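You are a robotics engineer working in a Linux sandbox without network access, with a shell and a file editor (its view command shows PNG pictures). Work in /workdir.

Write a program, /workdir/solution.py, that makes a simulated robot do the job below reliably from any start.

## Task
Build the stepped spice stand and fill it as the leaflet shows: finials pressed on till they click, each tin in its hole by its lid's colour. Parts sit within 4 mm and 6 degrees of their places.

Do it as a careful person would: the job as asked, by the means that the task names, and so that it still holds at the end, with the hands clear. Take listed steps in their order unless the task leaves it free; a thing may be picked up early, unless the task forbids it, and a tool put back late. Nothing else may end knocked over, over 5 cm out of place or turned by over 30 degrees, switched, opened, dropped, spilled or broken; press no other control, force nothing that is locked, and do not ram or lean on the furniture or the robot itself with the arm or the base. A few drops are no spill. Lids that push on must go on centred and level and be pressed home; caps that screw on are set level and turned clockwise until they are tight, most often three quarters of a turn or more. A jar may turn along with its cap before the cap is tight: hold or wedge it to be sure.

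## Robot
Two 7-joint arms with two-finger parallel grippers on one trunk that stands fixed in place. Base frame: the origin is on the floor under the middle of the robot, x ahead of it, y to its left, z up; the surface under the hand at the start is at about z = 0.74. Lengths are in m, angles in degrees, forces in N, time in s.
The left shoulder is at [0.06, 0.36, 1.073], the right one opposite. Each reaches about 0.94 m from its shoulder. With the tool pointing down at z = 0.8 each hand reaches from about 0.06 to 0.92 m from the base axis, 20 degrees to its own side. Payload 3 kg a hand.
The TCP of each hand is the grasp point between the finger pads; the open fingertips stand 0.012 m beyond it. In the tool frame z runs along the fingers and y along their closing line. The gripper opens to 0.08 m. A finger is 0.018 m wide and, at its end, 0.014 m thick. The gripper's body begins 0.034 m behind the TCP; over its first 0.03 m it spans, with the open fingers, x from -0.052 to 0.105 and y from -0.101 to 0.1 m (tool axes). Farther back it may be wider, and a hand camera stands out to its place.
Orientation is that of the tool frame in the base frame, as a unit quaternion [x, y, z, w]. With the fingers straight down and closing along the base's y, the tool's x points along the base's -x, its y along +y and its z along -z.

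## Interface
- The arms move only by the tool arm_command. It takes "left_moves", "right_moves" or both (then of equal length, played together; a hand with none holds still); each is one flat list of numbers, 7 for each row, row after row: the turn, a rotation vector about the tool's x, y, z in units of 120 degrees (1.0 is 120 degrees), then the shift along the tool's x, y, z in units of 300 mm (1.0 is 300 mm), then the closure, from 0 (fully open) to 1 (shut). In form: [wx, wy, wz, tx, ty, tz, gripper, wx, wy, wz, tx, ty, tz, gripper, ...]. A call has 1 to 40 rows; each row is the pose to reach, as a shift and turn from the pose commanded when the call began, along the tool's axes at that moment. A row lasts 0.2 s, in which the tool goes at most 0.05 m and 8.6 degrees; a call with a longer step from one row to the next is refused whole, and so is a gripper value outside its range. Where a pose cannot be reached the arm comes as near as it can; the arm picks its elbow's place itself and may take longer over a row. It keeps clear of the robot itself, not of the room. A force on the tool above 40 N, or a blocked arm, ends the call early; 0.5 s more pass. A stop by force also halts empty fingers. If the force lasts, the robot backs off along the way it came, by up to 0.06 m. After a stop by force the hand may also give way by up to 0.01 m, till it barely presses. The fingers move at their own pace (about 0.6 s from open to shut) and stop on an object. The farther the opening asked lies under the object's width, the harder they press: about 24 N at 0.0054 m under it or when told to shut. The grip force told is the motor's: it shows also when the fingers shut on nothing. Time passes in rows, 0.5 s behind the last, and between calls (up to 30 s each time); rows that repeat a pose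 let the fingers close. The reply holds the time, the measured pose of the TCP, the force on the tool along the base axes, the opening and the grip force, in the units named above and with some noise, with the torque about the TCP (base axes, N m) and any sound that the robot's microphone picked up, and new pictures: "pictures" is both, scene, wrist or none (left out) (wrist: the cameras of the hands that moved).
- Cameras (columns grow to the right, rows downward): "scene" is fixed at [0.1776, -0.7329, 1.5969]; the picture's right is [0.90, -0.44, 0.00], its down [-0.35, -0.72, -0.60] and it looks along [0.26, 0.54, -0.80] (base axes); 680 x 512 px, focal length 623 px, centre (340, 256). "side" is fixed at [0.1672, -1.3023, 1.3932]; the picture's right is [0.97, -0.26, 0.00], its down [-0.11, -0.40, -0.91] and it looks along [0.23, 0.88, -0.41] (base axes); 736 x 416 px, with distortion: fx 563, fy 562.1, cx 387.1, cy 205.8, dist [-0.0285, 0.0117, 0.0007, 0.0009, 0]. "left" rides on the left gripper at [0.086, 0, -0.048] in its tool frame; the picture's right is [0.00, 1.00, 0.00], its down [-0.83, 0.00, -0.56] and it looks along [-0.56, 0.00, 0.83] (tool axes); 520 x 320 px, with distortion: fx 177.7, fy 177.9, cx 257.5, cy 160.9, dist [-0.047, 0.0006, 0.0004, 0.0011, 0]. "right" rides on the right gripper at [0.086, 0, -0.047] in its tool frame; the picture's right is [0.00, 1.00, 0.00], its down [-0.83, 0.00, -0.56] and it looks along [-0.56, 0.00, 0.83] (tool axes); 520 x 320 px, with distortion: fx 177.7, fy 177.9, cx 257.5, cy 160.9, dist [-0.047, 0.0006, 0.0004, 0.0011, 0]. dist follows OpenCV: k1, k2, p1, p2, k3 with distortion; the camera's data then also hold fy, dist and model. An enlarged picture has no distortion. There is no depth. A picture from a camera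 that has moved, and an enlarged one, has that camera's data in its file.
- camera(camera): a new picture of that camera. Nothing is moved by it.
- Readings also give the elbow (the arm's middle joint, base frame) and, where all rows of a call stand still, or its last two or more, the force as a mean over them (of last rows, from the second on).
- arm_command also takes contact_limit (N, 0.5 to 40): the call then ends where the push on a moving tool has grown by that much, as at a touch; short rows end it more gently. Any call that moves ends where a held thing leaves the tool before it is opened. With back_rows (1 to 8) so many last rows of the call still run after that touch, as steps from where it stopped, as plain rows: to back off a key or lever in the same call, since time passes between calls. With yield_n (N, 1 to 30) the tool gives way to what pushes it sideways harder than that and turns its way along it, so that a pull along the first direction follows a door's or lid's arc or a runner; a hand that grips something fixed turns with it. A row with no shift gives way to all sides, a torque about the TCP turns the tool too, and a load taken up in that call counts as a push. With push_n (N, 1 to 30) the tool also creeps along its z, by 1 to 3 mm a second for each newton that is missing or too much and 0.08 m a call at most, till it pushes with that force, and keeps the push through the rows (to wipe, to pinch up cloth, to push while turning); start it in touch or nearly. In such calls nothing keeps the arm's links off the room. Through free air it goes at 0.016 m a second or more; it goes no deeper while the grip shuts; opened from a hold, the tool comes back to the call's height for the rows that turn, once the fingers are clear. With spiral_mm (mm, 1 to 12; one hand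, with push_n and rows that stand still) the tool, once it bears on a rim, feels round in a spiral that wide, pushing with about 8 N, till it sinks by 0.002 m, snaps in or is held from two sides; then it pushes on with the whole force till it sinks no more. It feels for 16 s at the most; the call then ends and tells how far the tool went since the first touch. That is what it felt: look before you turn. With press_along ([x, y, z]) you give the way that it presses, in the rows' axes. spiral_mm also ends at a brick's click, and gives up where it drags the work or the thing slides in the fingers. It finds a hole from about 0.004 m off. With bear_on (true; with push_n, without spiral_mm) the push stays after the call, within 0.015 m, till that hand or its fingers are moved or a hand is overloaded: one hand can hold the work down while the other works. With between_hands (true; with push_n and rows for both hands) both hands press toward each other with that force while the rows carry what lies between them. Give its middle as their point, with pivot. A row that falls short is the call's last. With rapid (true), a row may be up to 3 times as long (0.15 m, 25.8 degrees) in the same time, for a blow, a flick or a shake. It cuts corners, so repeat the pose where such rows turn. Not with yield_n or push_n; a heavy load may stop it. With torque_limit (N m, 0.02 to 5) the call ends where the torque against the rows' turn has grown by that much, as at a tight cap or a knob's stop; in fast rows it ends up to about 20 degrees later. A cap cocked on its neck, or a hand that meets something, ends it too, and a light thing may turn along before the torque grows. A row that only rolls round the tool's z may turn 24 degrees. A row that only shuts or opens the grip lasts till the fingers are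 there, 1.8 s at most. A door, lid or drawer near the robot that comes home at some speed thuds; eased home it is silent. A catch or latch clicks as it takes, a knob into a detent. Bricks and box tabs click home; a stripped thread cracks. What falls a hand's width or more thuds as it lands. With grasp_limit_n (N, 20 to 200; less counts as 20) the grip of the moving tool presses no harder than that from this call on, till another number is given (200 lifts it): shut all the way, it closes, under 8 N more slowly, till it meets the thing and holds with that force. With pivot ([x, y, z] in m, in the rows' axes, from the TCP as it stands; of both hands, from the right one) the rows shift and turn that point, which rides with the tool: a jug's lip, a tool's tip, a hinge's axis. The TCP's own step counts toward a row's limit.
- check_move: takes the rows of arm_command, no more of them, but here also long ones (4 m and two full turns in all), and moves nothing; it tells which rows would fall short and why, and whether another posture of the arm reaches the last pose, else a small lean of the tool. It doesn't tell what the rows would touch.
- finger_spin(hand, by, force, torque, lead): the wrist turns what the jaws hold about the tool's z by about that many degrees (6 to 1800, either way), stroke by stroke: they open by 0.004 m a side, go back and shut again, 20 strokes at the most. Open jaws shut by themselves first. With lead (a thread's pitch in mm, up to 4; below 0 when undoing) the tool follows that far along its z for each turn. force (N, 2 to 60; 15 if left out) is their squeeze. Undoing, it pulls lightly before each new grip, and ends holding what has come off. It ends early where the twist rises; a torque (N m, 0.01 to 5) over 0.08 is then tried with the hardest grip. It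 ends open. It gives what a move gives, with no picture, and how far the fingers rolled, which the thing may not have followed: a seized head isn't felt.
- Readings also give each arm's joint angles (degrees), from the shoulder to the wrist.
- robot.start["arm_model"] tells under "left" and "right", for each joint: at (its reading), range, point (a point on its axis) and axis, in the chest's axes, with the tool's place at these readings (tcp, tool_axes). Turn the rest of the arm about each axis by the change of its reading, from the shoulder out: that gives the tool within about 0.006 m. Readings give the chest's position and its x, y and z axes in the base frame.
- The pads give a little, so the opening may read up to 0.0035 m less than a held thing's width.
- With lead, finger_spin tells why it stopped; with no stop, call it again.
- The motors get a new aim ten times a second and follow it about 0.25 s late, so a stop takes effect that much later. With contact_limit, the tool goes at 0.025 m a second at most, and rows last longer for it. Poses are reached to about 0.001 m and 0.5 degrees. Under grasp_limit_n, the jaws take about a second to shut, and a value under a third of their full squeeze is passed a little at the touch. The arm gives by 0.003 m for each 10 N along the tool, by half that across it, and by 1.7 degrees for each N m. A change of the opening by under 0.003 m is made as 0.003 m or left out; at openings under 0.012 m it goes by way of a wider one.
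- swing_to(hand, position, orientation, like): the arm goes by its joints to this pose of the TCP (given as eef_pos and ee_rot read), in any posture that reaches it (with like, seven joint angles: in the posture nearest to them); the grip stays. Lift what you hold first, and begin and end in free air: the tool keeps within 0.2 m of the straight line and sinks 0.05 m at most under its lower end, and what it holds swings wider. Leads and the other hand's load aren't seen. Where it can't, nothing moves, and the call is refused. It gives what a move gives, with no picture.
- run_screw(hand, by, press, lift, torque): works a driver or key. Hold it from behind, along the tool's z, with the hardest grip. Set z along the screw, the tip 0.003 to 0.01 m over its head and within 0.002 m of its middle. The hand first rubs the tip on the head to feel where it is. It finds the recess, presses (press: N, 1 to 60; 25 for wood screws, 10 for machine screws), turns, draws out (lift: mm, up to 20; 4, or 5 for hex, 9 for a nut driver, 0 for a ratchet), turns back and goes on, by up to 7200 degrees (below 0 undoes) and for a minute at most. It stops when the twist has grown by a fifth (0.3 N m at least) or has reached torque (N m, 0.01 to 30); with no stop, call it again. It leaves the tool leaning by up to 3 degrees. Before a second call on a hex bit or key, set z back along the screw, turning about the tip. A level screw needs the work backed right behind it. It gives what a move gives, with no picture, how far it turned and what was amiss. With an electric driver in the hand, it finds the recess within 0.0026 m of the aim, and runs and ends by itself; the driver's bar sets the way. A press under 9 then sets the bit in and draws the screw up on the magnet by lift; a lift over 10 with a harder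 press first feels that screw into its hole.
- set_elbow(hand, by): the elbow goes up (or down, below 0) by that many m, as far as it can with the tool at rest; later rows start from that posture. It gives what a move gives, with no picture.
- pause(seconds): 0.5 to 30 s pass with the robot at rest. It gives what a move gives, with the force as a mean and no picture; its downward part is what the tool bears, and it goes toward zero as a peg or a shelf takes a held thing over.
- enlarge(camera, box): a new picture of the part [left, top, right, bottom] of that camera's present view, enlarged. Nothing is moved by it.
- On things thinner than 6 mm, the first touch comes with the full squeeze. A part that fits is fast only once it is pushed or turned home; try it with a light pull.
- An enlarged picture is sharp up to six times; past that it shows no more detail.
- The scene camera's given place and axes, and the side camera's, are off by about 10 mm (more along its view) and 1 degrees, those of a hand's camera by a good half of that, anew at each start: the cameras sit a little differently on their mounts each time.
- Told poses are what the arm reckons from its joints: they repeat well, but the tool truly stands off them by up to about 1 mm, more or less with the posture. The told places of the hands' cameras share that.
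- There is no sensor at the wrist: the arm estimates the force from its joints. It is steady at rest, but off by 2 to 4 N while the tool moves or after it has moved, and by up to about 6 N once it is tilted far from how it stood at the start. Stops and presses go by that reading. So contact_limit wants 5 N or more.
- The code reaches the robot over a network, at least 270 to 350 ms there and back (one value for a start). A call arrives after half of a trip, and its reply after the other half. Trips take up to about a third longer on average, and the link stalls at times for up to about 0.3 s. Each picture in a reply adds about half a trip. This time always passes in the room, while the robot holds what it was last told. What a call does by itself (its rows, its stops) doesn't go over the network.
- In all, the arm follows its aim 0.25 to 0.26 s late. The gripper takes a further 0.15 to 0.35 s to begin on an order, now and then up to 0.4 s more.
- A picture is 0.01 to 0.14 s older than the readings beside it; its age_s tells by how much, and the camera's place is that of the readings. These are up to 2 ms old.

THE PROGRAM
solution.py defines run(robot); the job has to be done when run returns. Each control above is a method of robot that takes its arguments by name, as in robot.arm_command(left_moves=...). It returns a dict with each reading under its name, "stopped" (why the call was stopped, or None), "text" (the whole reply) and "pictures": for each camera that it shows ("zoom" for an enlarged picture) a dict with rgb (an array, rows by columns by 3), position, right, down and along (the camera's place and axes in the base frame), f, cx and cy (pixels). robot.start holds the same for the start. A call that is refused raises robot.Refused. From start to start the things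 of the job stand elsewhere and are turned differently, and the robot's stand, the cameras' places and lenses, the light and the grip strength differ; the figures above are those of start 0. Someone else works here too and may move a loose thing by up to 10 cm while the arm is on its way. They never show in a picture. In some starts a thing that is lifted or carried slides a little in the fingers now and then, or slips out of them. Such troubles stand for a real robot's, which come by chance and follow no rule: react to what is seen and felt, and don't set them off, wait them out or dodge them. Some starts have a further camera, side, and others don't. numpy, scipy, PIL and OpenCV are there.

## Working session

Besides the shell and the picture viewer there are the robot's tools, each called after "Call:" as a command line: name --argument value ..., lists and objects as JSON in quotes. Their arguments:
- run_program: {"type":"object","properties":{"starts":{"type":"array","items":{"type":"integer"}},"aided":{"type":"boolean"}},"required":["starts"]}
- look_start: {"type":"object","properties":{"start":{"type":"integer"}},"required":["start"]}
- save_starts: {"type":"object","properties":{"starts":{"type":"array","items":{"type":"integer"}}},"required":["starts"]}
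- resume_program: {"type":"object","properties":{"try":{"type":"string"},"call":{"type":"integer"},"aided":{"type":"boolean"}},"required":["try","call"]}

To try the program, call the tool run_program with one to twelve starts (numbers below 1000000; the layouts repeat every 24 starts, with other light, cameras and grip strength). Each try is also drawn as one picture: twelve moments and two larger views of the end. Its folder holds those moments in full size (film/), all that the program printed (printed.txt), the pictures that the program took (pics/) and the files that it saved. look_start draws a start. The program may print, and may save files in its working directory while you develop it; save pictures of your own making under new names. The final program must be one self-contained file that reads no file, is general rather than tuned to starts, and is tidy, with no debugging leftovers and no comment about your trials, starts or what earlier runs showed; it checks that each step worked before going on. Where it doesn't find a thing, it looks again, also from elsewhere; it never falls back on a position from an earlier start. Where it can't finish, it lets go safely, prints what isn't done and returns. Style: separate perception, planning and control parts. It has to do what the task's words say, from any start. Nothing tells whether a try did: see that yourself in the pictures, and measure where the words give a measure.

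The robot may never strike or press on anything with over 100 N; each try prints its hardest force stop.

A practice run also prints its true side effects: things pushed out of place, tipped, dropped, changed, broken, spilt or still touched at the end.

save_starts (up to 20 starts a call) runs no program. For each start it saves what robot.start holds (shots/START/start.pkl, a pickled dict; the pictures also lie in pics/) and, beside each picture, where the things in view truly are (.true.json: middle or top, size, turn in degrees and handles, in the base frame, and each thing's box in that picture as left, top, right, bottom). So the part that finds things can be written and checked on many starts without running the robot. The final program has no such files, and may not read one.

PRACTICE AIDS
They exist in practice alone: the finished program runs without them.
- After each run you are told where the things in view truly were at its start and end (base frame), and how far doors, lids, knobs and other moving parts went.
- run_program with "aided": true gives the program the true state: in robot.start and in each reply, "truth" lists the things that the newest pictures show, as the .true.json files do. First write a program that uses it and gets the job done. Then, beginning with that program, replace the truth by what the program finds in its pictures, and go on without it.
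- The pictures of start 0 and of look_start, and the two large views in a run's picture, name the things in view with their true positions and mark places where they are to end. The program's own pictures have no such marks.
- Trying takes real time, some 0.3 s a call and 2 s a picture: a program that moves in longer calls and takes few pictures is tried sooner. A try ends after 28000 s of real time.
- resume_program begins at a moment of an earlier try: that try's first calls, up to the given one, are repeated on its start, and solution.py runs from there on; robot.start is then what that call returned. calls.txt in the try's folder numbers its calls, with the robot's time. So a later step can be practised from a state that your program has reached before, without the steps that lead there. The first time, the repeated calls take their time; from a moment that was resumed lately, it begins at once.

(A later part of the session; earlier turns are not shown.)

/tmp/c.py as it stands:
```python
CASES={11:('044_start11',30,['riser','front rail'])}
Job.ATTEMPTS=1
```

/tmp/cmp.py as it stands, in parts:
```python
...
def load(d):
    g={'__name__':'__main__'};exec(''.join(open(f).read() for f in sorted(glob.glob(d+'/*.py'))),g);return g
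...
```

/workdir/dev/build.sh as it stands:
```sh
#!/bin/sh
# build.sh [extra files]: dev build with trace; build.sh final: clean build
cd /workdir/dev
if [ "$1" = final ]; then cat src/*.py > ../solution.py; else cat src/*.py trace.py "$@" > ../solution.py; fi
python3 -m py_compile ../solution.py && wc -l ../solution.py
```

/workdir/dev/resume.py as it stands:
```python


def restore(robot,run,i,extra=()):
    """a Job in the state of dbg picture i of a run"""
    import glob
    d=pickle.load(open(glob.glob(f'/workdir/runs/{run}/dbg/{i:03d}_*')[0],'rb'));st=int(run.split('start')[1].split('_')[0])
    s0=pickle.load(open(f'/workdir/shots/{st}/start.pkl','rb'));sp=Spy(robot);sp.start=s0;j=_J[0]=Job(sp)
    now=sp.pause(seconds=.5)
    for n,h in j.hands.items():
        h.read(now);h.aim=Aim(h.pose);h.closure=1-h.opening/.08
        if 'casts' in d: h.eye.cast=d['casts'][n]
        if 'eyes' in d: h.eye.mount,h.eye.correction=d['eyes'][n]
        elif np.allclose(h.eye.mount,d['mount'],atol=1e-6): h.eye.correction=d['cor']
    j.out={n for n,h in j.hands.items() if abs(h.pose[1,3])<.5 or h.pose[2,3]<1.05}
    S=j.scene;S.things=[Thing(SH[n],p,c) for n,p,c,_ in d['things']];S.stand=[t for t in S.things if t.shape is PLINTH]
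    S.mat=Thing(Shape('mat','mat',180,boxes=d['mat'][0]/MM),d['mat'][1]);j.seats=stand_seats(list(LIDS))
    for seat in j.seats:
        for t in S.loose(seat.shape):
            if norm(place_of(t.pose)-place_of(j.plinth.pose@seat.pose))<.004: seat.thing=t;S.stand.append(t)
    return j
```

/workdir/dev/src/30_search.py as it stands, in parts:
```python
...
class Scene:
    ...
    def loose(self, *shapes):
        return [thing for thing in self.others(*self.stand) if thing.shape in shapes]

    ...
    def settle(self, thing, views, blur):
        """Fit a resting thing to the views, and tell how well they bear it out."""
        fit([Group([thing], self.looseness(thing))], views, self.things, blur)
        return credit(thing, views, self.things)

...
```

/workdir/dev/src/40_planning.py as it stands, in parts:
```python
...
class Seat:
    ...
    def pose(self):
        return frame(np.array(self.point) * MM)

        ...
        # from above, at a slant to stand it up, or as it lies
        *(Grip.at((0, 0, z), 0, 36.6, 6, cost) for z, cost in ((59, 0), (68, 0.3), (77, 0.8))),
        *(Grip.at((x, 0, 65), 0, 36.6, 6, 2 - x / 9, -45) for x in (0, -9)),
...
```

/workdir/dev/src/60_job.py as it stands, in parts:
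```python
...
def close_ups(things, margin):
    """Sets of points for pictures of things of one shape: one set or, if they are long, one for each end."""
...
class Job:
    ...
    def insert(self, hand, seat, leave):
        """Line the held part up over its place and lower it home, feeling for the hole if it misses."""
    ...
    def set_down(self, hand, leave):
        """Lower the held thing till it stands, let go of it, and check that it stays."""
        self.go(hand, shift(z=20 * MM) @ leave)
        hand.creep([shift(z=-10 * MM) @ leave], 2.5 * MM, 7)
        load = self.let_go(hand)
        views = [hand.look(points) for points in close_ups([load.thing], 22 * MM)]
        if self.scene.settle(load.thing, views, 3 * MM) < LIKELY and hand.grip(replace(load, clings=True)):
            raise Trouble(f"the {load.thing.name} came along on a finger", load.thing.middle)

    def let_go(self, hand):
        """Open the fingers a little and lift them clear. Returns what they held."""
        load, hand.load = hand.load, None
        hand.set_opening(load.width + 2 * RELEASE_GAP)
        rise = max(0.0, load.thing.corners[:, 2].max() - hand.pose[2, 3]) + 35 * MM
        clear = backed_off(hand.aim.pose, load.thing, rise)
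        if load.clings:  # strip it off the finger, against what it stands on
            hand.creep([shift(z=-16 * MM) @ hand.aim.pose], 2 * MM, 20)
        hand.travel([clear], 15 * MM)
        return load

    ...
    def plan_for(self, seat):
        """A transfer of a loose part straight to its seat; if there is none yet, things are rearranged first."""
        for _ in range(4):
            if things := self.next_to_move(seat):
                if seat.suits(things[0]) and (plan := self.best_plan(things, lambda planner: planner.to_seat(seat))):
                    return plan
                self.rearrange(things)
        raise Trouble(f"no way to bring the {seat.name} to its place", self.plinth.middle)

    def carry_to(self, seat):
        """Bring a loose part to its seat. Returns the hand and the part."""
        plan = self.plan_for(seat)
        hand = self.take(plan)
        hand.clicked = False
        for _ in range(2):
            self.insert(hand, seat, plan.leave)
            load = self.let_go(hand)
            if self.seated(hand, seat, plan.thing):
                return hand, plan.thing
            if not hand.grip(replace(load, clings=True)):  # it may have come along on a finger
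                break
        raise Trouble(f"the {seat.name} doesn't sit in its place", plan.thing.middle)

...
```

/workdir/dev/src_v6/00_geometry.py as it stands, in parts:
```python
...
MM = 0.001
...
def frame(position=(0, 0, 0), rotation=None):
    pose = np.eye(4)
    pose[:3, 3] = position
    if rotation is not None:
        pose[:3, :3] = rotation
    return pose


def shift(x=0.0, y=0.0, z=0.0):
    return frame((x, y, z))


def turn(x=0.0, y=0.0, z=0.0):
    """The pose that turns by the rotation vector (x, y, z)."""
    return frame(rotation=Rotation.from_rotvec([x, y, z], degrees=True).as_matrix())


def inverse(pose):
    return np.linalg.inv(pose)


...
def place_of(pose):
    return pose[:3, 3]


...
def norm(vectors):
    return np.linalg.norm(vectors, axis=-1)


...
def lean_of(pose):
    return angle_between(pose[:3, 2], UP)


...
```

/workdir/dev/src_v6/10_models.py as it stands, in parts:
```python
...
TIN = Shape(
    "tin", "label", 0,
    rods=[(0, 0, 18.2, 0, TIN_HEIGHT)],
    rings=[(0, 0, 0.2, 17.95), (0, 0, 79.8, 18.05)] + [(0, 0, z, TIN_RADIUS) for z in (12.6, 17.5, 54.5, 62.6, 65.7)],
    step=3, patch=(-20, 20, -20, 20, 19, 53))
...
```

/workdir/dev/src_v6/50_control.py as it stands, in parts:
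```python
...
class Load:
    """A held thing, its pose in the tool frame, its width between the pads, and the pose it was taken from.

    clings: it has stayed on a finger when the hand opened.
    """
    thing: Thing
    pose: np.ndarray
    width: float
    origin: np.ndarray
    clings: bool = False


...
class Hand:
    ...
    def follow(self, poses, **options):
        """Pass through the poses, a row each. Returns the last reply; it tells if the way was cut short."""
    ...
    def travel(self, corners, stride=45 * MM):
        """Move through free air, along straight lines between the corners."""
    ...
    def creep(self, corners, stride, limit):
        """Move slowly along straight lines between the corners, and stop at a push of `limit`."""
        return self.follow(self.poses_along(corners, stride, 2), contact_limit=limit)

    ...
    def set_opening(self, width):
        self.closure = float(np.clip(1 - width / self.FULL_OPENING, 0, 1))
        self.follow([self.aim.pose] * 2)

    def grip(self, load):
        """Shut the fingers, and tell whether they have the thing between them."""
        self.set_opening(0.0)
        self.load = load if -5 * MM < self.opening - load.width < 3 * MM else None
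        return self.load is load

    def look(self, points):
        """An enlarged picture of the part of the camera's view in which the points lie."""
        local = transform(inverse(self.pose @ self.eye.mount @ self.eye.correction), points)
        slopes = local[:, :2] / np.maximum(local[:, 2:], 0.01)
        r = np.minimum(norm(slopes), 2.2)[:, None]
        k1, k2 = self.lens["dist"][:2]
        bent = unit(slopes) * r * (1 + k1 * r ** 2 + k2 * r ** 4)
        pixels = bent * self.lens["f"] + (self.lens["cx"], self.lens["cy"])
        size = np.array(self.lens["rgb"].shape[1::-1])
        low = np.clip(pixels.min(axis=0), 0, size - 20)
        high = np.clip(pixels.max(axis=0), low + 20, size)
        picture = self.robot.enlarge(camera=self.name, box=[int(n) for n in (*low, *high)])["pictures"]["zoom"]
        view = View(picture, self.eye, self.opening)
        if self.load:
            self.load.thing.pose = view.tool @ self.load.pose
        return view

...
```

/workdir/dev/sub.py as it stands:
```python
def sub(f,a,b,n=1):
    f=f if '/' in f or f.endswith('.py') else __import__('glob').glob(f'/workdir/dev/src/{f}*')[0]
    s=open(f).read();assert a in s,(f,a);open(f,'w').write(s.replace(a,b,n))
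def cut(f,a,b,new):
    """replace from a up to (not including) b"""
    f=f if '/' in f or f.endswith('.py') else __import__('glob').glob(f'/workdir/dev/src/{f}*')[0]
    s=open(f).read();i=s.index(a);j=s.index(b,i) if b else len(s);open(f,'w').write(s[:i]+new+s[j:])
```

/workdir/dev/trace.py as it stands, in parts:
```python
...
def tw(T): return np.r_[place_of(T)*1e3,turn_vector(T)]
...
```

View /tmp/a.png

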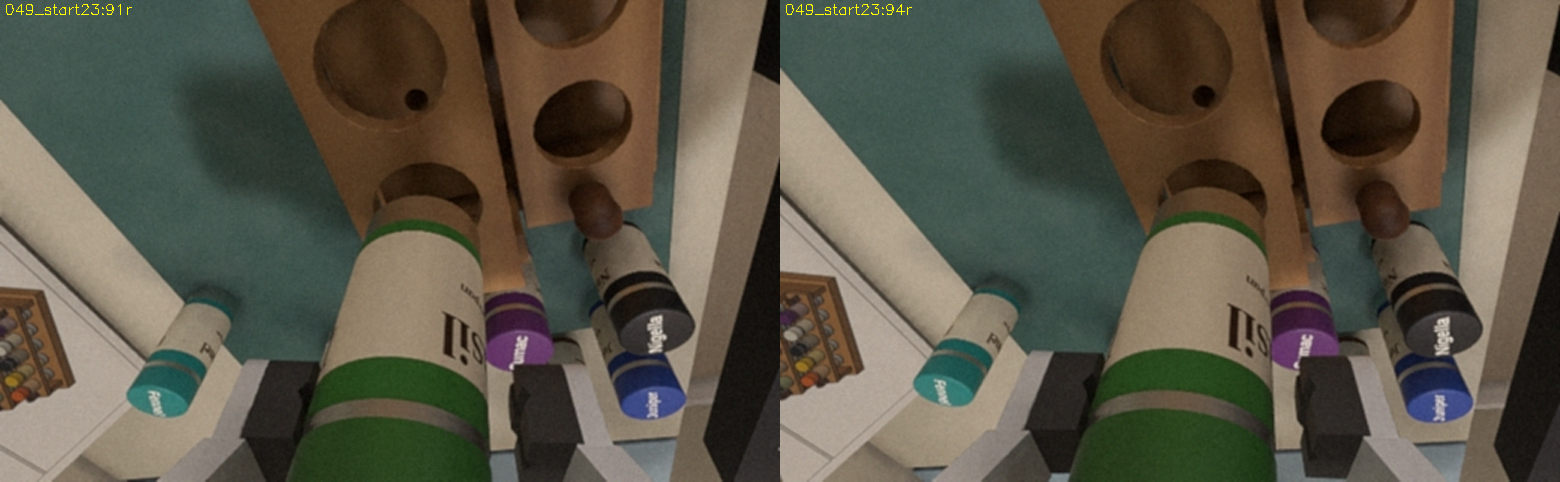

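```bash
cd /workdir/dev; grep -n -A14 "SEATED green tin False" ../runs/044_start7/trace.txt | sed 's/ q \[[^]]*\]//' | cut -c1-170 | sed -n '1,2p;9,14p'; cat > x_st.py <<'EOF'


def run(robot):
    j=restore(robot,*WHERE);h=j.hands['right'];h.closure=1.;home=h.pose.copy();W=.0366
    def stuck(name):
        h.travel([shift(z=.055)@home],.015);h.set_opening(0.);s=h.opening>.02;print(name,'STUCK' if s else 'free',flush=True)
        if s: h.creep([shift(z=.045)@home,shift(z=-.004)@home],.0025,7)
        return s
    def wide(w):
        def f():
            h.set_opening(W+.006);h.set_opening(W+w);h.follow([h.aim.pose]*3)
        return f
    def side(d,lim):
        def f():
            h.set_opening(W+.012);p=h.aim.pose
            for y in(d,-d): h.creep([p@shift(y=y)],.001,lim)
            h.creep([p],.001,30)
        return f
    def down(lim):
        def f():
            h.set_opening(W+.006);h.creep([shift(z=-.016)@h.aim.pose],.002,lim)
        return f
    def twist(ax,a):
        def f():
            h.set_opening(W+.012);p=h.aim.pose
            for s in(a,-a): h.creep([p@turn(**{ax:s})],.001,15)
            h.creep([p],.001,30)
        return f
    for n in ORDER:
        eval(n)()
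        if not stuck(n): break
EOF
echo "WHERE=('049_start23',93);ORDER=['wide(.006)','wide(.014)','wide(.024)','wide(.04)','twist(\"y\",12)','down(35)']" > /tmp/c.py; ./build.sh resume.py /tmp/c.py x_st.py
```

```text
211: 480.4 c246 SEATED green tin False [ 2.34  1.14  0.66 -0.24  0.23  0.  ] 0.09 #90 cpu 104
212- 483.3 c247    arm r 2 [ 0. -0.  0.]  -> [447.1   0.1 922.3] F [0.6, -0.3, -0.1] w 0.0353 25.9
219- 494.4 c253    arm r 2 [-0. -0.  0.]  -> [448.4  -0.4 867.4] F [-1.5, -0.1, -0.3] w 0.0422 0.0
220- 496.9 c254    arm r 9 [ 0.1  0.6 16. ] {'contact_limit': 20} -> [451.2  -0.3 864.6] F [-1.3, -0.7, 1.1] w 0.0422 0.1 stopped in row 8 (right hand): LIM
221- 498.7 c255    arm r 5 [ -0.6   1.5 -58.8]  -> [446.7  -0.1 924.1] F [1.5, -0.3, -0.6] w 0.0422 0.1
222- 498.7 c256 SEATED green tin True [-1.51 -0.29  0.01 -0.28  0.05  0.  ] 0.84 #93 cpu 105
223- 498.7 c258 TAKE brown tin right 1.5 [ 0.  0. 59.] at [428.61 199.98 792.68] lean 1 120 78
224- 502.2 c259    arm r 6 [-200.1    9.    61.7]  -> [427.3 199.9 863.1] F [0.3, -1.2, -0.4] w 0.0482 0.1
2167 ../solution.py
```

Call:
resume_program --try "049_start23" --call 274

```text
start 23: the program ran to its end; ended at 657 s after 40 calls; force stops 0; side effects: sr basil is still touched; picture: runs/050_start23/film.png
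truly, at the start (base frame, m): rack plinth middle [0.375, -0.198, 0.769], turned -88.0 degrees; stepped side middle [0.373, -0.398, 0.799], turned -88.0 degrees; stepped side middle [0.375, -0.448, 0.799], turned -88.0 degrees; riser block middle [0.463, -0.525, 0.769], turned 2.0 degrees; holed rail middle [0.508, -0.193, 0.756], turned -88.0 degrees; holed rail middle [0.594, -0.189, 0.756], turned -88.0 degrees; basil tin middle [0.518, 0.021, 0.792], turned -103.0 degrees; caraway tin middle [0.353, 0.137, 0.78], turned 113.0 degrees; chilli tin middle [0.448, 0.085, 0.792], turned -69.0 degrees; fennel tin middle [0.604, 0.025, 0.792], turned 64.0 degrees; juniper tin middle [0.312, 0.08, 0.792], turned -86.0 degrees; mace tin middle [0.45, 0.018, 0.792], turned -69.0 degrees; mustard tin middle [0.604, 0.189, 0.758], turned -178.0 degrees; nigella tin middle [0.314, 0.013, 0.792], turned -86.0 degrees; sesame tin middle [0.516, 0.088, 0.792], turned -69.0 degrees; sumac tin middle [0.382, 0.016, 0.792], turned -103.0 degrees
truly, at the end (base frame, m): rack plinth middle [0.375, -0.198, 0.769], turned -88.0 degrees; stepped side middle [0.371, -0.061, 0.807], turned -88.0 degrees; stepped side middle [0.378, -0.335, 0.807], turned -88.0 degrees; riser block middle [0.406, -0.197, 0.789], turned 91.0 degrees; holed rail middle [0.406, -0.197, 0.841], turned 91.0 degrees; holed rail middle [0.344, -0.198, 0.806], turned -89.0 degrees; basil tin middle [0.41, -0.096, 0.884], turned -81.0 degrees; caraway tin middle [0.353, 0.137, 0.78], turned 113.0 degrees; chilli tin middle [0.448, 0.085, 0.792], turned -69.0 degrees; fennel tin middle [0.604, 0.025, 0.792], turned 64.0 degrees; juniper tin middle [0.312, 0.08, 0.792], turned -86.0 degrees; mace tin middle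 [0.45, 0.018, 0.792], turned -69.0 degrees; mustard tin middle [0.604, 0.189, 0.758], turned -178.0 degrees; nigella tin middle [0.314, 0.013, 0.792], turned -86.0 degrees; sesame tin middle [0.516, 0.088, 0.792], turned -69.0 degrees; sumac tin middle [0.382, 0.016, 0.792], turned -103.0 degrees
wide(.006) STUCK
wide(.014) STUCK
wide(.024) STUCK
wide(.04) STUCK
twist("y",12) STUCK
down(35) STUCK
```

```bash
cd /workdir/dev; sed 's/ q \[[^]]*\]//' ../runs/050_start23/trace.txt | cut -c1-170
```

```text
 578.6 c1    pau r 1 [0 0 0] {'seconds': 0.5} -> [403.5 -96.3 866.4] F [0.0, -0.9, 1.0] w 0.0355 31.6
 580.0 c2    arm r 2 [-0.  0.  0.]  -> [403.3 -96.4 866.2] F [-0.9, -0.8, 0.1] w 0.0422 0.1
 581.3 c3    arm r 2 [-0.  0.  0.]  -> [403.4 -96.4 866.3] F [-0.8, -0.8, 0.1] w 0.0422 0.1
 582.8 c4    arm r 3 [-0.  0.  0.]  -> [403.4 -96.4 866.3] F [-0.8, -0.8, 0.1] w 0.0422 0.1
 584.6 c5    arm r 5 [ -0.5  -2.5 -54.9]  -> [404.  -96.6 921.6] F [-0.8, -1.2, -2.5] w 0.0425 0.1
 586.4 c6    arm r 2 [-0.  0.  0.]  -> [403.9 -96.6 921.2] F [-0.8, -1.3, -1.9] w 0.0355 31.9
 591.3 c7    arm r 20 [ 0.4  2.7 46.9] {'contact_limit': 7} -> [402.8 -96.7 874.8] F [-0.7, -1.4, 0.4] w 0.0355 31.9
 593.1 c8    arm r 5 [ 0.1  0.6 12.2] {'contact_limit': 7} -> [403.  -96.3 866.4] F [-1.5, -1.5, 1.1] w 0.0355 31.9 stopped in row 5 (right hand): LIM
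 594.8 c9    arm r 2 [ 0. -0.  0.]  -> [402.9 -96.3 866.2] F [-2.1, -1.4, 0.6] w 0.0425 0.1
 596.3 c10    arm r 2 [ 0. -0.  0.]  -> [402.7 -96.3 866.2] F [-2.5, -1.4, 0.6] w 0.0502 0.1
 597.8 c11    arm r 3 [ 0. -0.  0.]  -> [402.8 -96.3 866.2] F [-2.5, -1.4, 0.8] w 0.0502 0.0
 599.7 c12    arm r 5 [ -0.6  -3.  -54.9]  -> [403.9 -97.4 921.2] F [-0.4, -1.9, -1.1] w 0.0504 0.1
 601.4 c13    arm r 2 [0. 0. 0.]  -> [403.7 -96.9 921.2] F [0.1, -1.7, -0.5] w 0.0355 32.1
 606.3 c14    arm r 20 [-0.4  2.8 48.9] {'contact_limit': 7} -> [403.3 -95.7 872.1] F [0.3, 0.1, -0.1] w 0.0355 32.3
 608.1 c15    arm r 4 [0.1 0.4 9.8] {'contact_limit': 7} -> [403.3 -95.5 866.6] F [1.1, 0.0, 0.2] w 0.0355 31.8 stopped in row 4 (right hand): LIM
 609.8 c16    arm r 2 [0. 0. 0.]  -> [403.2 -95.6 866.4] F [0.5, -0.6, -1.6] w 0.0422 0.0
 611.4 c17    arm r 2 [0. 0. 0.]  -> [402.9 -95.5 866.4] F [-0.4, -0.1, -1.2] w 0.06 0.1
 612.9 c18    arm r 3 [0. 0. 0.]  -> [403.  -95.5 866.4] F [-0.4, -0.1, -1.3] w 0.06 0.2
 614.8 c19    arm r 5 [  0.3  -2.9 -54.7]  -> [403.4 -96.8 921.1] F [-0.3, -0.8, -1.4] w 0.0602 0.1
 617.2 c20    arm r 2 [0. 0. 0.]  -> [403.4 -96.8 920.6] F [-0.2, -0.8, -1.0] w 0.0353 32.1
 622.1 c21    arm r 20 [ 0.1  2.3 48.9] {'contact_limit': 7} -> [403.6 -96.  872.2] F [-0.1, -2.1, 1.2] w 0.0353 31.5
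 623.7 c22    arm r 4 [0.1 0.4 9.8] {'contact_limit': 7} -> [402.9 -95.8 867.1] F [-0.9, -1.4, -1.0] w 0.0353 31.4 stopped in row 4 (right hand): LIM
 625.2 c23    arm r 2 [-0.  0.  0.]  -> [403.5 -96.4 867.1] F [-1.7, -1.4, -1.4] w 0.0422 0.0
 626.8 c24    arm r 2 [-0.  0.  0.]  -> [403.2 -96.2 867. ] F [-2.5, -0.1, -1.6] w 0.0758 0.0
 628.3 c25    arm r 3 [-0.  0.  0.]  -> [403.2 -96.2 867. ] F [-2.5, -0.4, -1.4] w 0.0761 0.0
 630.2 c26    arm r 5 [ -0.   -3.2 -54.2]  -> [404.5 -96.7 921.9] F [-0.3, -2.4, -1.1] w 0.0763 0.0
 631.9 c27    arm r 2 [0. 0. 0.]  -> [404.6 -95.9 922.6] F [-0.4, -1.8, 2.2] w 0.0372 32.5
 633.3 c28    arm r 20 [ 0.3  3.1 47.1] {'contact_limit': 7} -> [404.3 -95.6 922.8] F [-0.1, -0.8, 2.6] w 0.0367 31.8 stopped in row 3 (right hand): LIM
 634.8 c29    arm r 2 [0. 0. 0.]  -> [404.7 -97.  922.3] F [0.6, -1.2, -0.3] w 0.0487 0.0
 637.0 c30    arm r 7 [0. 0. 0.] {'contact_limit': 15} -> [404.4 -96.9 922.6] F [1.5, -2.9, -0.5] w 0.0487 0.0
 640.5 c31    arm r 13 [-0. -0.  0.] {'contact_limit': 15} -> [404.2 -96.2 923.1] F [-0.6, -1.9, 0.0] w 0.0487 0.1
 642.9 c32    arm r 7 [0. 0. 0.] {'contact_limit': 30} -> [404.  -95.9 922.2] F [0.1, -2.8, -0.1] w 0.0487 0.1
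 644.2 c33    arm r 2 [0.9 0.7 1.4]  -> [403.6 -97.1 921.1] F [0.1, -2.4, -0.3] w 0.0487 0.1
 645.8 c34    arm r 2 [-0.  0.  0.]  -> [403.5 -97.1 921.3] F [0.1, -1.9, 0.1] w 0.0362 31.6
 647.2 c35    arm r 20 [-0.   2.5 48.9] {'contact_limit': 7} -> [402.8 -97.1 921.1] F [0.2, -1.8, 1.6] w 0.0362 31.8 stopped in row 3 (right hand): LIM
 648.6 c36    arm r 2 [-0.  0.  0.]  -> [402.9 -97.  921.1] F [-0.3, -1.6, -0.2] w 0.0422 0.0
 651.3 c37    arm r 9 [ 0.2  0.7 16. ] {'contact_limit': 35} -> [402.9 -97.2 904.7] F [-0.4, 0.2, -0.1] w 0.0422 0.7
 652.8 c38    arm r 3 [ -1.2  -1.2 -16.2]  -> [404.  -96.3 921.3] F [-0.9, -0.5, -0.4] w 0.0422 0.0
 654.9 c39    arm r 2 [0. 0. 0.]  -> [404.  -96.2 921.3] F [-0.6, -1.0, -0.4] w 0.036 32.0
 656.3 c40    arm r 20 [ 0.4  2.6 49. ] {'contact_limit': 7} -> [404.  -95.4 921.5] F [-0.9, -0.6, 1.7] w 0.036 31.8 stopped in row 2 (right hand): LIM
```

```bash
cd /workdir/dev; for r in 027_start29:blue 044_start7:green 049_start23:green; do grep -h "TAKE ${r#*:} tin" ../runs/${r%:*}/trace.txt | head -1 | cut -c1-130; done; grep -h "TAKE .* tin" ../runs/04[1-4]*/trace.txt | sed 's/.*\[ *\([-0-9.]*\) *\([-0-9.]*\) *\([0-9.]*\) *\] at.*/\1 \3/' | sort | uniq -c | sort -rn | head -5; grep -n -B3 -A3 "SEATED front left finial False" ../runs/049_start14/trace.txt ../runs/033_start55/trace.txt -h | sed 's/ q \[[^]]*\]//' | cut -c1-190; echo "WHERE=('049_start23',93);ORDER=['twist(\"z\",30)','twist(\"y\",12)','twist(\"x\",12)','down(35)']" > /tmp/c.py; ./build.sh resume.py /tmp/c.py x_st.py
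```

```text
 455.8 c234 TAKE green tin right 1.3 [ 0.  0. 59.] at [597.32  92.7  793.  ] lean 0 61 94
 539.2 c256 TAKE green tin right 1.2 [ 0.  0. 59.] at [518.    21.19 792.53] lean 0 60 77
    185 0. 77.
    173 0. 59.
     23 0. 65.
      6 0. 68.
140- 359.6 c172 INSERTED front left finial [-4.08  2.6   0.32 -0.47 -0.72  0.  ]
141- 361.6 c173    arm r 2 [0. 0. 0.]  -> [500.6 121.1 828.3] F [2.7, -0.8, 1.1] w 0.0248 0.1
142- 363.4 c174    arm r 4 [  1.8   0.  -41.4]  -> [500.  120.8 870.2] F [-0.1, -0.2, 1.6] w 0.0248 0.1
143: 363.4 c175 SEATED front left finial False [ 3.3  -1.43  0.54  0.06  0.02 -0.  ] 0.22 #68 cpu 111
144- 365.6 c176    arm r 2 [ 0.  0. -0.]  -> [499.9 120.8 870.2] F [-0.1, -0.1, 1.3] w 0.0 28.2
145- 365.6 c176 TROUBLE bring the front left finial doesn't sit in its place
146- 370.2 c177    arm r 19 [ 381.5  585.7 -196.1]  -> [ 358.9 -560.1 1078.9] F [1.3, 0.6, 1.0] w 0.0 28.1
--
111- 261.2 c139 INSERTED front left finial [-4.14  2.02  1.41 -0.35 -0.47 -0.  ]
112- 262.8 c140    arm r 2 [0. 0. 0.]  -> [382.6  29.4 828.7] F [1.2, 2.2, 0.0] w 0.0248 0.1
113- 264.5 c141    arm r 4 [  1.4   0.  -43.2]  -> [382.7  29.6 872.3] F [1.8, 2.1, -2.2] w 0.0248 0.1
114: 264.5 c142 SEATED front left finial False [-1.49 -1.15 -0.14 -0.02  0.03 -0.  ] 0.05 #55 cpu 32
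115- 266.8 c143    arm r 2 [0. 0. 0.]  -> [382.6  29.7 872.2] F [1.7, 2.1, -2.2] w 0.0 32.5
116- 266.8 c143 TROUBLE bring the front left finial doesn't sit in its place
117- 271.6 c144    arm r 20 [  45.    86.3 -186.8]  -> [ 353.   -61.4 1060.5] F [0.6, 3.1, -0.9] w 0.0 32.5
2167 ../solution.py
```

Call:
resume_program --try "049_start23" --call 274

```text
start 23: the program ran to its end; ended at 621 s after 16 calls; force stops 0; side effects: none; picture: runs/051_start23/film.png
truly, at the start (base frame, m): rack plinth middle [0.375, -0.198, 0.769], turned -88.0 degrees; stepped side middle [0.373, -0.398, 0.799], turned -88.0 degrees; stepped side middle [0.375, -0.448, 0.799], turned -88.0 degrees; riser block middle [0.463, -0.525, 0.769], turned 2.0 degrees; holed rail middle [0.508, -0.193, 0.756], turned -88.0 degrees; holed rail middle [0.594, -0.189, 0.756], turned -88.0 degrees; basil tin middle [0.518, 0.021, 0.792], turned -103.0 degrees; caraway tin middle [0.353, 0.137, 0.78], turned 113.0 degrees; chilli tin middle [0.448, 0.085, 0.792], turned -69.0 degrees; fennel tin middle [0.604, 0.025, 0.792], turned 64.0 degrees; juniper tin middle [0.312, 0.08, 0.792], turned -86.0 degrees; mace tin middle [0.45, 0.018, 0.792], turned -69.0 degrees; mustard tin middle [0.604, 0.189, 0.758], turned -178.0 degrees; nigella tin middle [0.314, 0.013, 0.792], turned -86.0 degrees; sesame tin middle [0.516, 0.088, 0.792], turned -69.0 degrees; sumac tin middle [0.382, 0.016, 0.792], turned -103.0 degrees
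truly, at the end (base frame, m): rack plinth middle [0.375, -0.198, 0.769], turned -88.0 degrees; stepped side middle [0.371, -0.06, 0.807], turned -88.0 degrees; stepped side middle [0.38, -0.334, 0.807], turned -88.0 degrees; riser block middle [0.406, -0.197, 0.789], turned 91.0 degrees; holed rail middle [0.406, -0.195, 0.841], turned 92.0 degrees; holed rail middle [0.345, -0.198, 0.806], turned -88.0 degrees; basil tin middle [0.402, -0.092, 0.847], turned -81.0 degrees; caraway tin middle [0.353, 0.137, 0.78], turned 113.0 degrees; chilli tin middle [0.448, 0.085, 0.792], turned -69.0 degrees; fennel tin middle [0.604, 0.025, 0.792], turned 64.0 degrees; juniper tin middle [0.312, 0.08, 0.792], turned -86.0 degrees; mace tin middle [0.45, 0.018, 0.792], turned -69.0 degrees; mustard tin middle [0.604, 0.189, 0.758], turned -178.0 degrees; nigella tin middle [0.314, 0.013, 0.792], turned -86.0 degrees; sesame tin middle [0.516, 0.088, 0.792], turned -69.0 degrees; sumac tin middle [0.382, 0.016, 0.792], turned -103.0 degrees
twist("z",30) STUCK
twist("y",12) free
```

```bash
cd /workdir/dev; sed 's/ q \[[^]]*\]//' ../runs/051_start23/trace.txt | cut -c1-170 | tail -7; grep -h -A5 "TAKE.*tin" ../runs/027_start29/trace.txt | grep -A5 -i "blue" | sed 's/ q \[[^]]*\]//' | cut -c1-170 | head -7; grep -h -A12 "TAKE green" ../runs/044_start7/trace.txt | sed 's/ q \[[^]]*\]//' | cut -c1-150 | head -13; cat > x_st2.py <<'EOF'


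def run(robot):
    j=restore(robot,*WHERE);h=j.hands['right'];home=h.pose.copy();W=.0366;rng=np.random.default_rng(1);h.closure=1-.0486/.08
    for k in range(N):
        h.set_opening(0.);w=h.opening
        if w<.03: print('lost',k);break
        h.set_opening(W+.006);h.travel([shift(z=.04)@home],.025);h.set_opening(0.)
        if h.opening>.02: print('STUCK',k,w,tw(inverse(home)@p) if k else '');break
        h.set_opening(W+.012);p=home@shift(rng.normal()*.0007,rng.normal()*.0007,rng.normal()*.0015);h.travel([shift(z=.03)@home,p],.025)
    print('cycles',k)
EOF
echo "WHERE=('049_start23',88);N=100" > /tmp/c.py; ./build.sh resume.py /tmp/c.py x_st2.py
```

```text
 606.8 c10    arm r 4 [0.1 0.4 9.8] {'contact_limit': 7} -> [403.2 -95.6 867.2] F [0.3, -0.5, 0.7] w 0.0353 31.9 stopped in row 4 (right hand): LIM
 608.5 c11    arm r 2 [-0.  0.  0.]  -> [403.1 -95.6 867.1] F [-0.2, 0.0, -0.6] w 0.0482 0.0
 610.7 c12    arm r 7 [-0.  0.  0.] {'contact_limit': 15} -> [402.9 -94.6 867. ] F [-0.4, 1.5, -1.2] w 0.0482 0.0
 614.2 c13    arm r 13 [-0. -0. -0.] {'contact_limit': 15} -> [403.5 -95.4 867. ] F [-1.3, -2.1, -1.5] w 0.0482 0.1
 616.5 c14    arm r 7 [-0.  0.  0.] {'contact_limit': 30} -> [403.5 -95.9 867. ] F [-1.0, -1.5, -0.5] w 0.0482 0.0
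 618.4 c15    arm r 5 [ -0.1  -2.9 -54.1]  -> [404.4 -96.2 921.5] F [-0.1, -2.6, -1.3] w 0.0482 0.0
 620.5 c16    arm r 2 [0. 0. 0.]  -> [404.3 -96.1 921.5] F [-0.1, -2.7, -1.0] w 0.0 21.7
 455.8 c234 TAKE green tin right 1.3 [ 0.  0. 59.] at [597.32  92.7  793.  ] lean 0 61 94
 460.0 c235    arm r 9 [-356.7   25.1   36.1]  -> [596.5  92.2 862. ] F [0.9, 0.1, -0.2] w 0.0488 0.1
 463.6 c237    arm r 11 [-0.1  0.1 49.6] {'contact_limit': 10} -> [596.5  92.7 812.8] F [-0.3, 1.1, 0.2] w 0.0488 0.1
 465.7 c238    arm r 2 [-0.  0. -0.]  -> [596.4  92.8 813. ] F [0.3, 1.3, -0.2] w 0.0353 26.3
 465.7 c238 TOOK green tin moved [-0.61 -0.12  0.46 -0.3  -0.01 -0.2 ] cr 0.7 [-0.42 -0.61  4.14] #87
 469.2 c239    arm r 13 [ 153.1   83.2 -117.5]  -> [447.5   1.2 929.5] F [1.2, -1.2, -1.3] w 0.0353 25.1
 469.2 c240 sight green tin slid [-0.82 -0.    0.84 -1.31  0.57  0.01] stand [-0.09  0.39 -0.04 -0.12] goal [ 0.03  0.26 -0.03 -0.12] off [-0.33 -0.18
 471.4 c241    arm r 3 [ 0.8 -0.2 19.2]  -> [447.6  -0.6 910.3] F [0.1, -0.6, -1.5] w 0.0353 25.7
 471.4 c242 sight green tin slid [-0.07  0.02  0.05 -0.04 -0.05  0.  ] stand [ 0.14  0.    0.11 -0.  ] goal [-0.02 -0.2   0.15 -0.  ] off [ 0.69 -0.42
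 477.1 c243    arm r 20 [ 0.5  1.  46.4] {'contact_limit': 7} -> [448.5  -0.3 867.6] F [-0.5, 0.1, -0.8] w 0.0353 26.1 stopped in row 20 (right hand):
 477.1 c243 INSERTED green tin [ 0.39 -0.15  1.26  0.05 -0.09 -0.  ]
 478.6 c244    arm r 2 [-0.  0. -0.]  -> [448.4  -0.3 867.4] F [-0.3, 0.3, -1.9] w 0.0422 0.0
 480.4 c245    arm r 5 [ -0.4   0.  -55.5]  -> [447.2   0.1 922.5] F [0.7, -0.2, -0.4] w 0.0422 0.0
2147 ../solution.py
```

Call:
resume_program --try "049_start23" --call 259

```text
start 23: the program ran to its end; ended at 566 s after 11 calls; force stops 0; side effects: sr basil is still touched; picture: runs/052_start23/film.png
truly, at the start (base frame, m): rack plinth middle [0.375, -0.198, 0.769], turned -88.0 degrees; stepped side middle [0.373, -0.398, 0.799], turned -88.0 degrees; stepped side middle [0.375, -0.448, 0.799], turned -88.0 degrees; riser block middle [0.463, -0.525, 0.769], turned 2.0 degrees; holed rail middle [0.508, -0.193, 0.756], turned -88.0 degrees; holed rail middle [0.594, -0.189, 0.756], turned -88.0 degrees; basil tin middle [0.518, 0.021, 0.792], turned -103.0 degrees; caraway tin middle [0.353, 0.137, 0.78], turned 113.0 degrees; chilli tin middle [0.448, 0.085, 0.792], turned -69.0 degrees; fennel tin middle [0.604, 0.025, 0.792], turned 64.0 degrees; juniper tin middle [0.312, 0.08, 0.792], turned -86.0 degrees; mace tin middle [0.45, 0.018, 0.792], turned -69.0 degrees; mustard tin middle [0.604, 0.189, 0.758], turned -178.0 degrees; nigella tin middle [0.314, 0.013, 0.792], turned -86.0 degrees; sesame tin middle [0.516, 0.088, 0.792], turned -69.0 degrees; sumac tin middle [0.382, 0.016, 0.792], turned -103.0 degrees
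truly, at the end (base frame, m): rack plinth middle [0.374, -0.198, 0.769], turned -88.0 degrees; stepped side middle [0.371, -0.06, 0.807], turned -88.0 degrees; stepped side middle [0.379, -0.335, 0.807], turned -88.0 degrees; riser block middle [0.406, -0.197, 0.789], turned 91.0 degrees; holed rail middle [0.406, -0.197, 0.841], turned 92.0 degrees; holed rail middle [0.345, -0.199, 0.806], turned -88.0 degrees; basil tin middle [0.518, 0.021, 0.832], turned -103.0 degrees; caraway tin middle [0.353, 0.137, 0.78], turned 113.0 degrees; chilli tin middle [0.448, 0.085, 0.792], turned -69.0 degrees; fennel tin middle [0.604, 0.025, 0.792], turned 64.0 degrees; juniper tin middle [0.312, 0.08, 0.792], turned -86.0 degrees; mace tin middle [0.45, 0.018, 0.792], turned -69.0 degrees; mustard tin middle [0.604, 0.189, 0.758], turned -178.0 degrees; nigella tin middle [0.314, 0.013, 0.792], turned -86.0 degrees; sesame tin middle [0.516, 0.088, 0.792], turned -69.0 degrees; sumac tin middle [0.382, 0.016, 0.792], turned -103.0 degrees
STUCK 1 0.0353 [ 0.24  0.58  0.5  -0.   -0.    0.  ]
cycles 1
```

```bash
cd /workdir/dev; cat > x_st2.py <<'EOF'


def run(robot):
    j=restore(robot,*WHERE);h=j.hands['right'];home=h.pose.copy();W=.0366;rng=np.random.default_rng(SEED);h.closure=1-.0486/.08
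    tin=min(j.scene.loose(TIN),key=lambda t:norm(t.middle-place_of(home)));tin.pose=frame([*home[:2,3],home[2,3]-.059])
    up=shift(z=.048)@home
    def check():
        h.travel([up],.03);h.set_opening(0.);return h.opening>.02
    for z,spin,n in PLAN:
        log=[]
        for k in range(n):
            p=frame(place_of(tin.pose))@turn(z=rng.uniform(-spin,spin))@frame((0,0,z*MM),home[:3,:3])@shift(rng.normal()*.0007,rng.normal()*.0005,rng.normal()*.001)
            h.closure=1-(W+.014)/.08;h.travel([shift(z=.045)@p],.03);h.set_opening(W+.014);h.travel([p],.025)
            h.set_opening(0.)
            if h.opening<.03: print('lost',z,k);return
            h.set_opening(W+.006);up=shift(z=.048)@p
            if check():
                log.append((k,'STUCK'))
                for m in range(6):
                    h.creep([shift(z=.004)@p,shift(z=-.004)@p],.0025,7);h.set_opening(W+.008);q=h.aim.pose
                    for s in(12,-12): h.creep([q@turn(y=s)],.001,15)
                    h.creep([q],.001,30)
                    if not check(): log.append(('freed',m));break
                else: print(z,log,'never freed');return
                h.set_opening(W+.014);j.scene.settle(tin,[h.look(close_ups([tin],.022)[0])],.004);log.append(round(lean_of(tin.pose)))
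        print(z,spin,n,log,flush=True)
EOF
echo "WHERE=('049_start23',88);SEED=1;PLAN=[(77,0,15),(68,0,15),(54,0,15),(62,0,15),(56,0,15),(59,0,15)]" > /tmp/c.py; ./build.sh resume.py /tmp/c.py x_st2.py
```

```text
2162 ../solution.py
```

Call:
resume_program --try "049_start23" --call 259

```text
start 23: the program ran to its end; ended at 1572 s after 616 calls; force stops 0; side effects: sr basil is still touched; picture: runs/053_start23/film.png
truly, at the start (base frame, m): rack plinth middle [0.375, -0.198, 0.769], turned -88.0 degrees; stepped side middle [0.373, -0.398, 0.799], turned -88.0 degrees; stepped side middle [0.375, -0.448, 0.799], turned -88.0 degrees; riser block middle [0.463, -0.525, 0.769], turned 2.0 degrees; holed rail middle [0.508, -0.193, 0.756], turned -88.0 degrees; holed rail middle [0.594, -0.189, 0.756], turned -88.0 degrees; basil tin middle [0.518, 0.021, 0.792], turned -103.0 degrees; caraway tin middle [0.353, 0.137, 0.78], turned 113.0 degrees; chilli tin middle [0.448, 0.085, 0.792], turned -69.0 degrees; fennel tin middle [0.604, 0.025, 0.792], turned 64.0 degrees; juniper tin middle [0.312, 0.08, 0.792], turned -86.0 degrees; mace tin middle [0.45, 0.018, 0.792], turned -69.0 degrees; mustard tin middle [0.604, 0.189, 0.758], turned -178.0 degrees; nigella tin middle [0.314, 0.013, 0.792], turned -86.0 degrees; sesame tin middle [0.516, 0.088, 0.792], turned -69.0 degrees; sumac tin middle [0.382, 0.016, 0.792], turned -103.0 degrees
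truly, at the end (base frame, m): rack plinth middle [0.374, -0.198, 0.769], turned -88.0 degrees; stepped side middle [0.371, -0.06, 0.807], turned -88.0 degrees; stepped side middle [0.379, -0.335, 0.807], turned -88.0 degrees; riser block middle [0.406, -0.197, 0.789], turned 91.0 degrees; holed rail middle [0.406, -0.197, 0.841], turned 92.0 degrees; holed rail middle [0.345, -0.199, 0.806], turned -88.0 degrees; basil tin middle [0.519, 0.019, 0.841], turned -104.0 degrees; caraway tin middle [0.353, 0.137, 0.78], turned 113.0 degrees; chilli tin middle [0.448, 0.085, 0.792], turned -69.0 degrees; fennel tin middle [0.604, 0.025, 0.792], turned 64.0 degrees; juniper tin middle [0.312, 0.08, 0.792], turned -86.0 degrees; mace tin middle [0.45, 0.018, 0.792], turned -69.0 degrees; mustard tin middle [0.604, 0.189, 0.758], turned -178.0 degrees; nigella tin middle [0.314, 0.013, 0.792], turned -86.0 degrees; sesame tin middle [0.516, 0.088, 0.792], turned -69.0 degrees; sumac tin middle [0.382, 0.016, 0.792], turned -103.0 degrees
77 0 15 []
68 0 15 []
54 0 15 []
62 0 15 []
56 0 15 []
59 [(5, 'STUCK')] never freed
```

```bash
cd /workdir/dev; sed -i "s/log.append((k,'STUCK'))/print(z,k,'STUCK at',tw(inverse(tin.pose)@at)[:3]);return/; s/            h.set_opening(0.)$/            at=h.pose;h.set_opening(0.)/" x_st2.py; echo "WHERE=('049_start23',88);SEED=2;PLAN=[(55,1,40),(64,1,40),(68,1,25),(77,1,25),(62,0,20),(57,0,20),(61,0,20),(58,0,20),(60,0,20),(59,0,20)]" > /tmp/c.py; ./build.sh resume.py /tmp/c.py x_st2.py
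```

```text
2162 ../solution.py
```

Call:
resume_program --try "049_start23" --call 259

```text
start 23: the program ran to its end; ended at 2481 s after 1205 calls; force stops 0; side effects: sr basil is still touched; picture: runs/054_start23/film.png
truly, at the start (base frame, m): rack plinth middle [0.375, -0.198, 0.769], turned -88.0 degrees; stepped side middle [0.373, -0.398, 0.799], turned -88.0 degrees; stepped side middle [0.375, -0.448, 0.799], turned -88.0 degrees; riser block middle [0.463, -0.525, 0.769], turned 2.0 degrees; holed rail middle [0.508, -0.193, 0.756], turned -88.0 degrees; holed rail middle [0.594, -0.189, 0.756], turned -88.0 degrees; basil tin middle [0.518, 0.021, 0.792], turned -103.0 degrees; caraway tin middle [0.353, 0.137, 0.78], turned 113.0 degrees; chilli tin middle [0.448, 0.085, 0.792], turned -69.0 degrees; fennel tin middle [0.604, 0.025, 0.792], turned 64.0 degrees; juniper tin middle [0.312, 0.08, 0.792], turned -86.0 degrees; mace tin middle [0.45, 0.018, 0.792], turned -69.0 degrees; mustard tin middle [0.604, 0.189, 0.758], turned -178.0 degrees; nigella tin middle [0.314, 0.013, 0.792], turned -86.0 degrees; sesame tin middle [0.516, 0.088, 0.792], turned -69.0 degrees; sumac tin middle [0.382, 0.016, 0.792], turned -103.0 degrees
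truly, at the end (base frame, m): rack plinth middle [0.374, -0.198, 0.769], turned -88.0 degrees; stepped side middle [0.371, -0.06, 0.807], turned -88.0 degrees; stepped side middle [0.379, -0.335, 0.807], turned -88.0 degrees; riser block middle [0.406, -0.197, 0.789], turned 91.0 degrees; holed rail middle [0.406, -0.197, 0.841], turned 92.0 degrees; holed rail middle [0.345, -0.199, 0.806], turned -88.0 degrees; basil tin middle [0.52, 0.02, 0.84], turned -111.0 degrees; caraway tin middle [0.353, 0.137, 0.78], turned 113.0 degrees; chilli tin middle [0.448, 0.085, 0.792], turned -69.0 degrees; fennel tin middle [0.604, 0.025, 0.792], turned 64.0 degrees; juniper tin middle [0.312, 0.08, 0.792], turned -86.0 degrees; mace tin middle [0.45, 0.018, 0.792], turned -69.0 degrees; mustard tin middle [0.604, 0.189, 0.758], turned -178.0 degrees; nigella tin middle [0.314, 0.013, 0.792], turned -86.0 degrees; sesame tin middle [0.516, 0.088, 0.792], turned -69.0 degrees; sumac tin middle [0.382, 0.016, 0.792], turned -103.0 degrees
55 1 40 []
64 1 40 []
68 1 25 []
77 1 25 []
62 0 20 []
57 0 20 []
61 1 STUCK at [ 0.2 -0.5 58.5]
```

```bash
cd /workdir/dev; echo "WHERE=('049_start23',93);ORDER=['down(28)','down(35)','down(35)','twist(\"y\",8)','twist(\"y\",10)','twist(\"y\",12)']" > /tmp/c.py; ./build.sh resume.py /tmp/c.py x_st.py; f=../runs/049_start20/trace.txt; grep -n "DROP\|TROUBLE\|INSPECT" $f | cut -c1-190 | sed -n '5,12p'; grep -n -B4 -A3 "fell short" $f | cut -c1-250; cat ../runs/049_start20/printed.txt | tail -2
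```

```text
2167 ../solution.py
103: 247.9 c134 INSPECT [ 0.67 -0.01] gone [] new [('holed rail', [714.0, 26.0, 758.0], 0)] missing {} #51
155: 345.8 c190 DROP front right finial 8 11 over plinth [ -28.05 -138.67  104.7 ]
157: 347.4 c191 TROUBLE bring the finial slipped out of the fingers
161: 354.7 c197 INSPECT [ 0.46 -0.15] gone [] new [] missing {'finial': 1} #73
165: 371.4 c203 INSPECT [ 0.46 -0.25] gone [] new [] missing {'finial': 1} #76
169: 389.6 c209 INSPECT [0.46 0.01] gone [] new [] missing {'finial': 1} #79
173: 405.6 c215 INSPECT [ 0.71 -0.25] gone [] new [] missing {'finial': 1} #82
177: 414.4 c221 INSPECT [0.71 0.01] gone [] new [] missing {'finial': 1} #85
580-1466.8 c689    arm r 1 [-0.1  0.1 -0. ]  -> [ 444.7   91.3 1099.1] F [0.6, -0.6, 0.7] w 0.0422 0.0 q [164, -49, -93, 93, -31, 90, 73]
581-1467.8 c690    arm r 1 [-0.  0.  0.]  -> [ 444.7   91.3 1099.1] F [0.7, -0.5, 0.8] w 0.0422 0.0 q [164, -49, -93, 93, -31, 90, 73]
582-1473.3 c691    swi r 1 [0 0 0] {'hand': 'right', 'position': [0.45, -0.3, 1.14], 'like': [13.7, -15.3, 9.6, 131.7, 2.8, 63.4, 21.7], 'orientation': [0.0, 1.0, 0.0, 6.123233995736766e-17]} -> [ 450.5 -300.2 1139.9] F [0.5, 0.0, 0.1] w 0.0422 0.0 q
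583-1473.3 c691 UNTANGLED [ 450.5  -300.2  1139.9     0.18 -180.     -0.18]
584:1473.3 c691 TROUBLE inspect the right arm fell short
585-1475.7 c692    arm r 8 [  91.  -259.7   59.4]  -> [ 359.1 -560.3 1080.2] F [0.5, -0.4, -1.3] w 0.0422 0.1 q [-8, -37, -24, 150, -15, 66, -21]
586-1479.4 c693    arm l 14 [ -41.1 -549.8   19.4]  -> [ 400.6    9.8 1060. ] F [-1.1, -0.8, -1.0] w 0.0 27.7 q [-54, -41, 81, 117, 45, 93, 11]
587-1481.9 c695    arm l 5 [-114.5   90.1  -37.5]  -> [ 522.1  100.1 1060.6] F [-1.4, 0.3, -1.5] w 0.0 28.8 q [-82, -38, 93, 106, 39, 93, 0]
not done: back right finial
seated 18 t 1829.8 cpu 513
```

Call:
resume_program --try "049_start23" --call 274

```text
start 23: the program ran to its end; ended at 586 s after 5 calls; force stops 1, the hardest at 40 N; side effects: none; picture: runs/055_start23/film.png
truly, at the start (base frame, m): rack plinth middle [0.375, -0.198, 0.769], turned -88.0 degrees; stepped side middle [0.373, -0.398, 0.799], turned -88.0 degrees; stepped side middle [0.375, -0.448, 0.799], turned -88.0 degrees; riser block middle [0.463, -0.525, 0.769], turned 2.0 degrees; holed rail middle [0.508, -0.193, 0.756], turned -88.0 degrees; holed rail middle [0.594, -0.189, 0.756], turned -88.0 degrees; basil tin middle [0.518, 0.021, 0.792], turned -103.0 degrees; caraway tin middle [0.353, 0.137, 0.78], turned 113.0 degrees; chilli tin middle [0.448, 0.085, 0.792], turned -69.0 degrees; fennel tin middle [0.604, 0.025, 0.792], turned 64.0 degrees; juniper tin middle [0.312, 0.08, 0.792], turned -86.0 degrees; mace tin middle [0.45, 0.018, 0.792], turned -69.0 degrees; mustard tin middle [0.604, 0.189, 0.758], turned -178.0 degrees; nigella tin middle [0.314, 0.013, 0.792], turned -86.0 degrees; sesame tin middle [0.516, 0.088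, 0.792], turned -69.0 degrees; sumac tin middle [0.382, 0.016, 0.792], turned -103.0 degrees
truly, at the end (base frame, m): rack plinth middle [0.374, -0.197, 0.769], turned -88.0 degrees; stepped side middle [0.371, -0.06, 0.807], turned -88.0 degrees; stepped side middle [0.38, -0.335, 0.807], turned -88.0 degrees; riser block middle [0.406, -0.197, 0.789], turned 91.0 degrees; holed rail middle [0.406, -0.197, 0.841], turned 92.0 degrees; holed rail middle [0.345, -0.198, 0.806], turned -88.0 degrees; basil tin middle [0.404, -0.096, 0.847], turned -89.0 degrees; caraway tin middle [0.353, 0.137, 0.78], turned 113.0 degrees; chilli tin middle [0.448, 0.085, 0.792], turned -69.0 degrees; fennel tin middle [0.604, 0.025, 0.792], turned 64.0 degrees; juniper tin middle [0.312, 0.08, 0.792], turned -86.0 degrees; mace tin middle [0.45, 0.018, 0.792], turned -69.0 degrees; mustard tin middle [0.604, 0.189, 0.758], turned -178.0 degrees; nigella tin middle [0.314, 0.013, 0.792], turned -86.0 degrees; sesame tin middle [0.516, 0.088, 0.792], turned -69.0 degrees; sumac tin middle [0.382, 0.016, 0.792], turned -103.0 degrees
down(28) free
```

```bash
cd /workdir/dev; cat > /tmp/ed.py <<'EOF'
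import sys;sys.path.insert(0,'/workdir/dev')
from sub import *
sub('50','''    clings: it has stayed on a finger when the hand opened.''','''    clung: how often it has stayed on a finger when the hand opened.''')
sub('50','clings: bool = False','clung: int = 0')
sub('50','''    def look(self, points):''','''    def carried_off(self, load):
        """Whether a thing that was let go has come along on a finger; if so, it is gripped again."""
        return self.grip(replace(load, clung=load.clung + 1))

    def look(self, points):''')
sub('60','and hand.grip(replace(load, clings=True)):','and hand.carried_off(load):')
sub('60','if not hand.grip(replace(load, clings=True)):  # it may have come along on a finger','if not hand.carried_off(load):')
sub('60','''        for _ in range(2):
            self.insert(hand, seat, plan.leave)''','''        for _ in range(4):
            self.insert(hand, seat, plan.leave)''')
sub('60','''        if load.clings:  # strip it off the finger, against what it stands on
            hand.creep([shift(z=-16 * MM) @ hand.aim.pose], 2 * MM, 20)''','''        if load.clung:  # strip it off the finger, against what it stands on
            hand.creep([shift(z=-16 * MM) @ hand.aim.pose], 2 * MM, min(14 + 7 * load.clung, 32))''')
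sub('40','((59, 0), (68, 0.3), (77, 0.8))','((64, 0), (70, 0.3), (77, 0.8))')
EOF
python3 /tmp/ed.py; python3 show.py 049_start20 73 74 76 77
```

```text
(no output)
```

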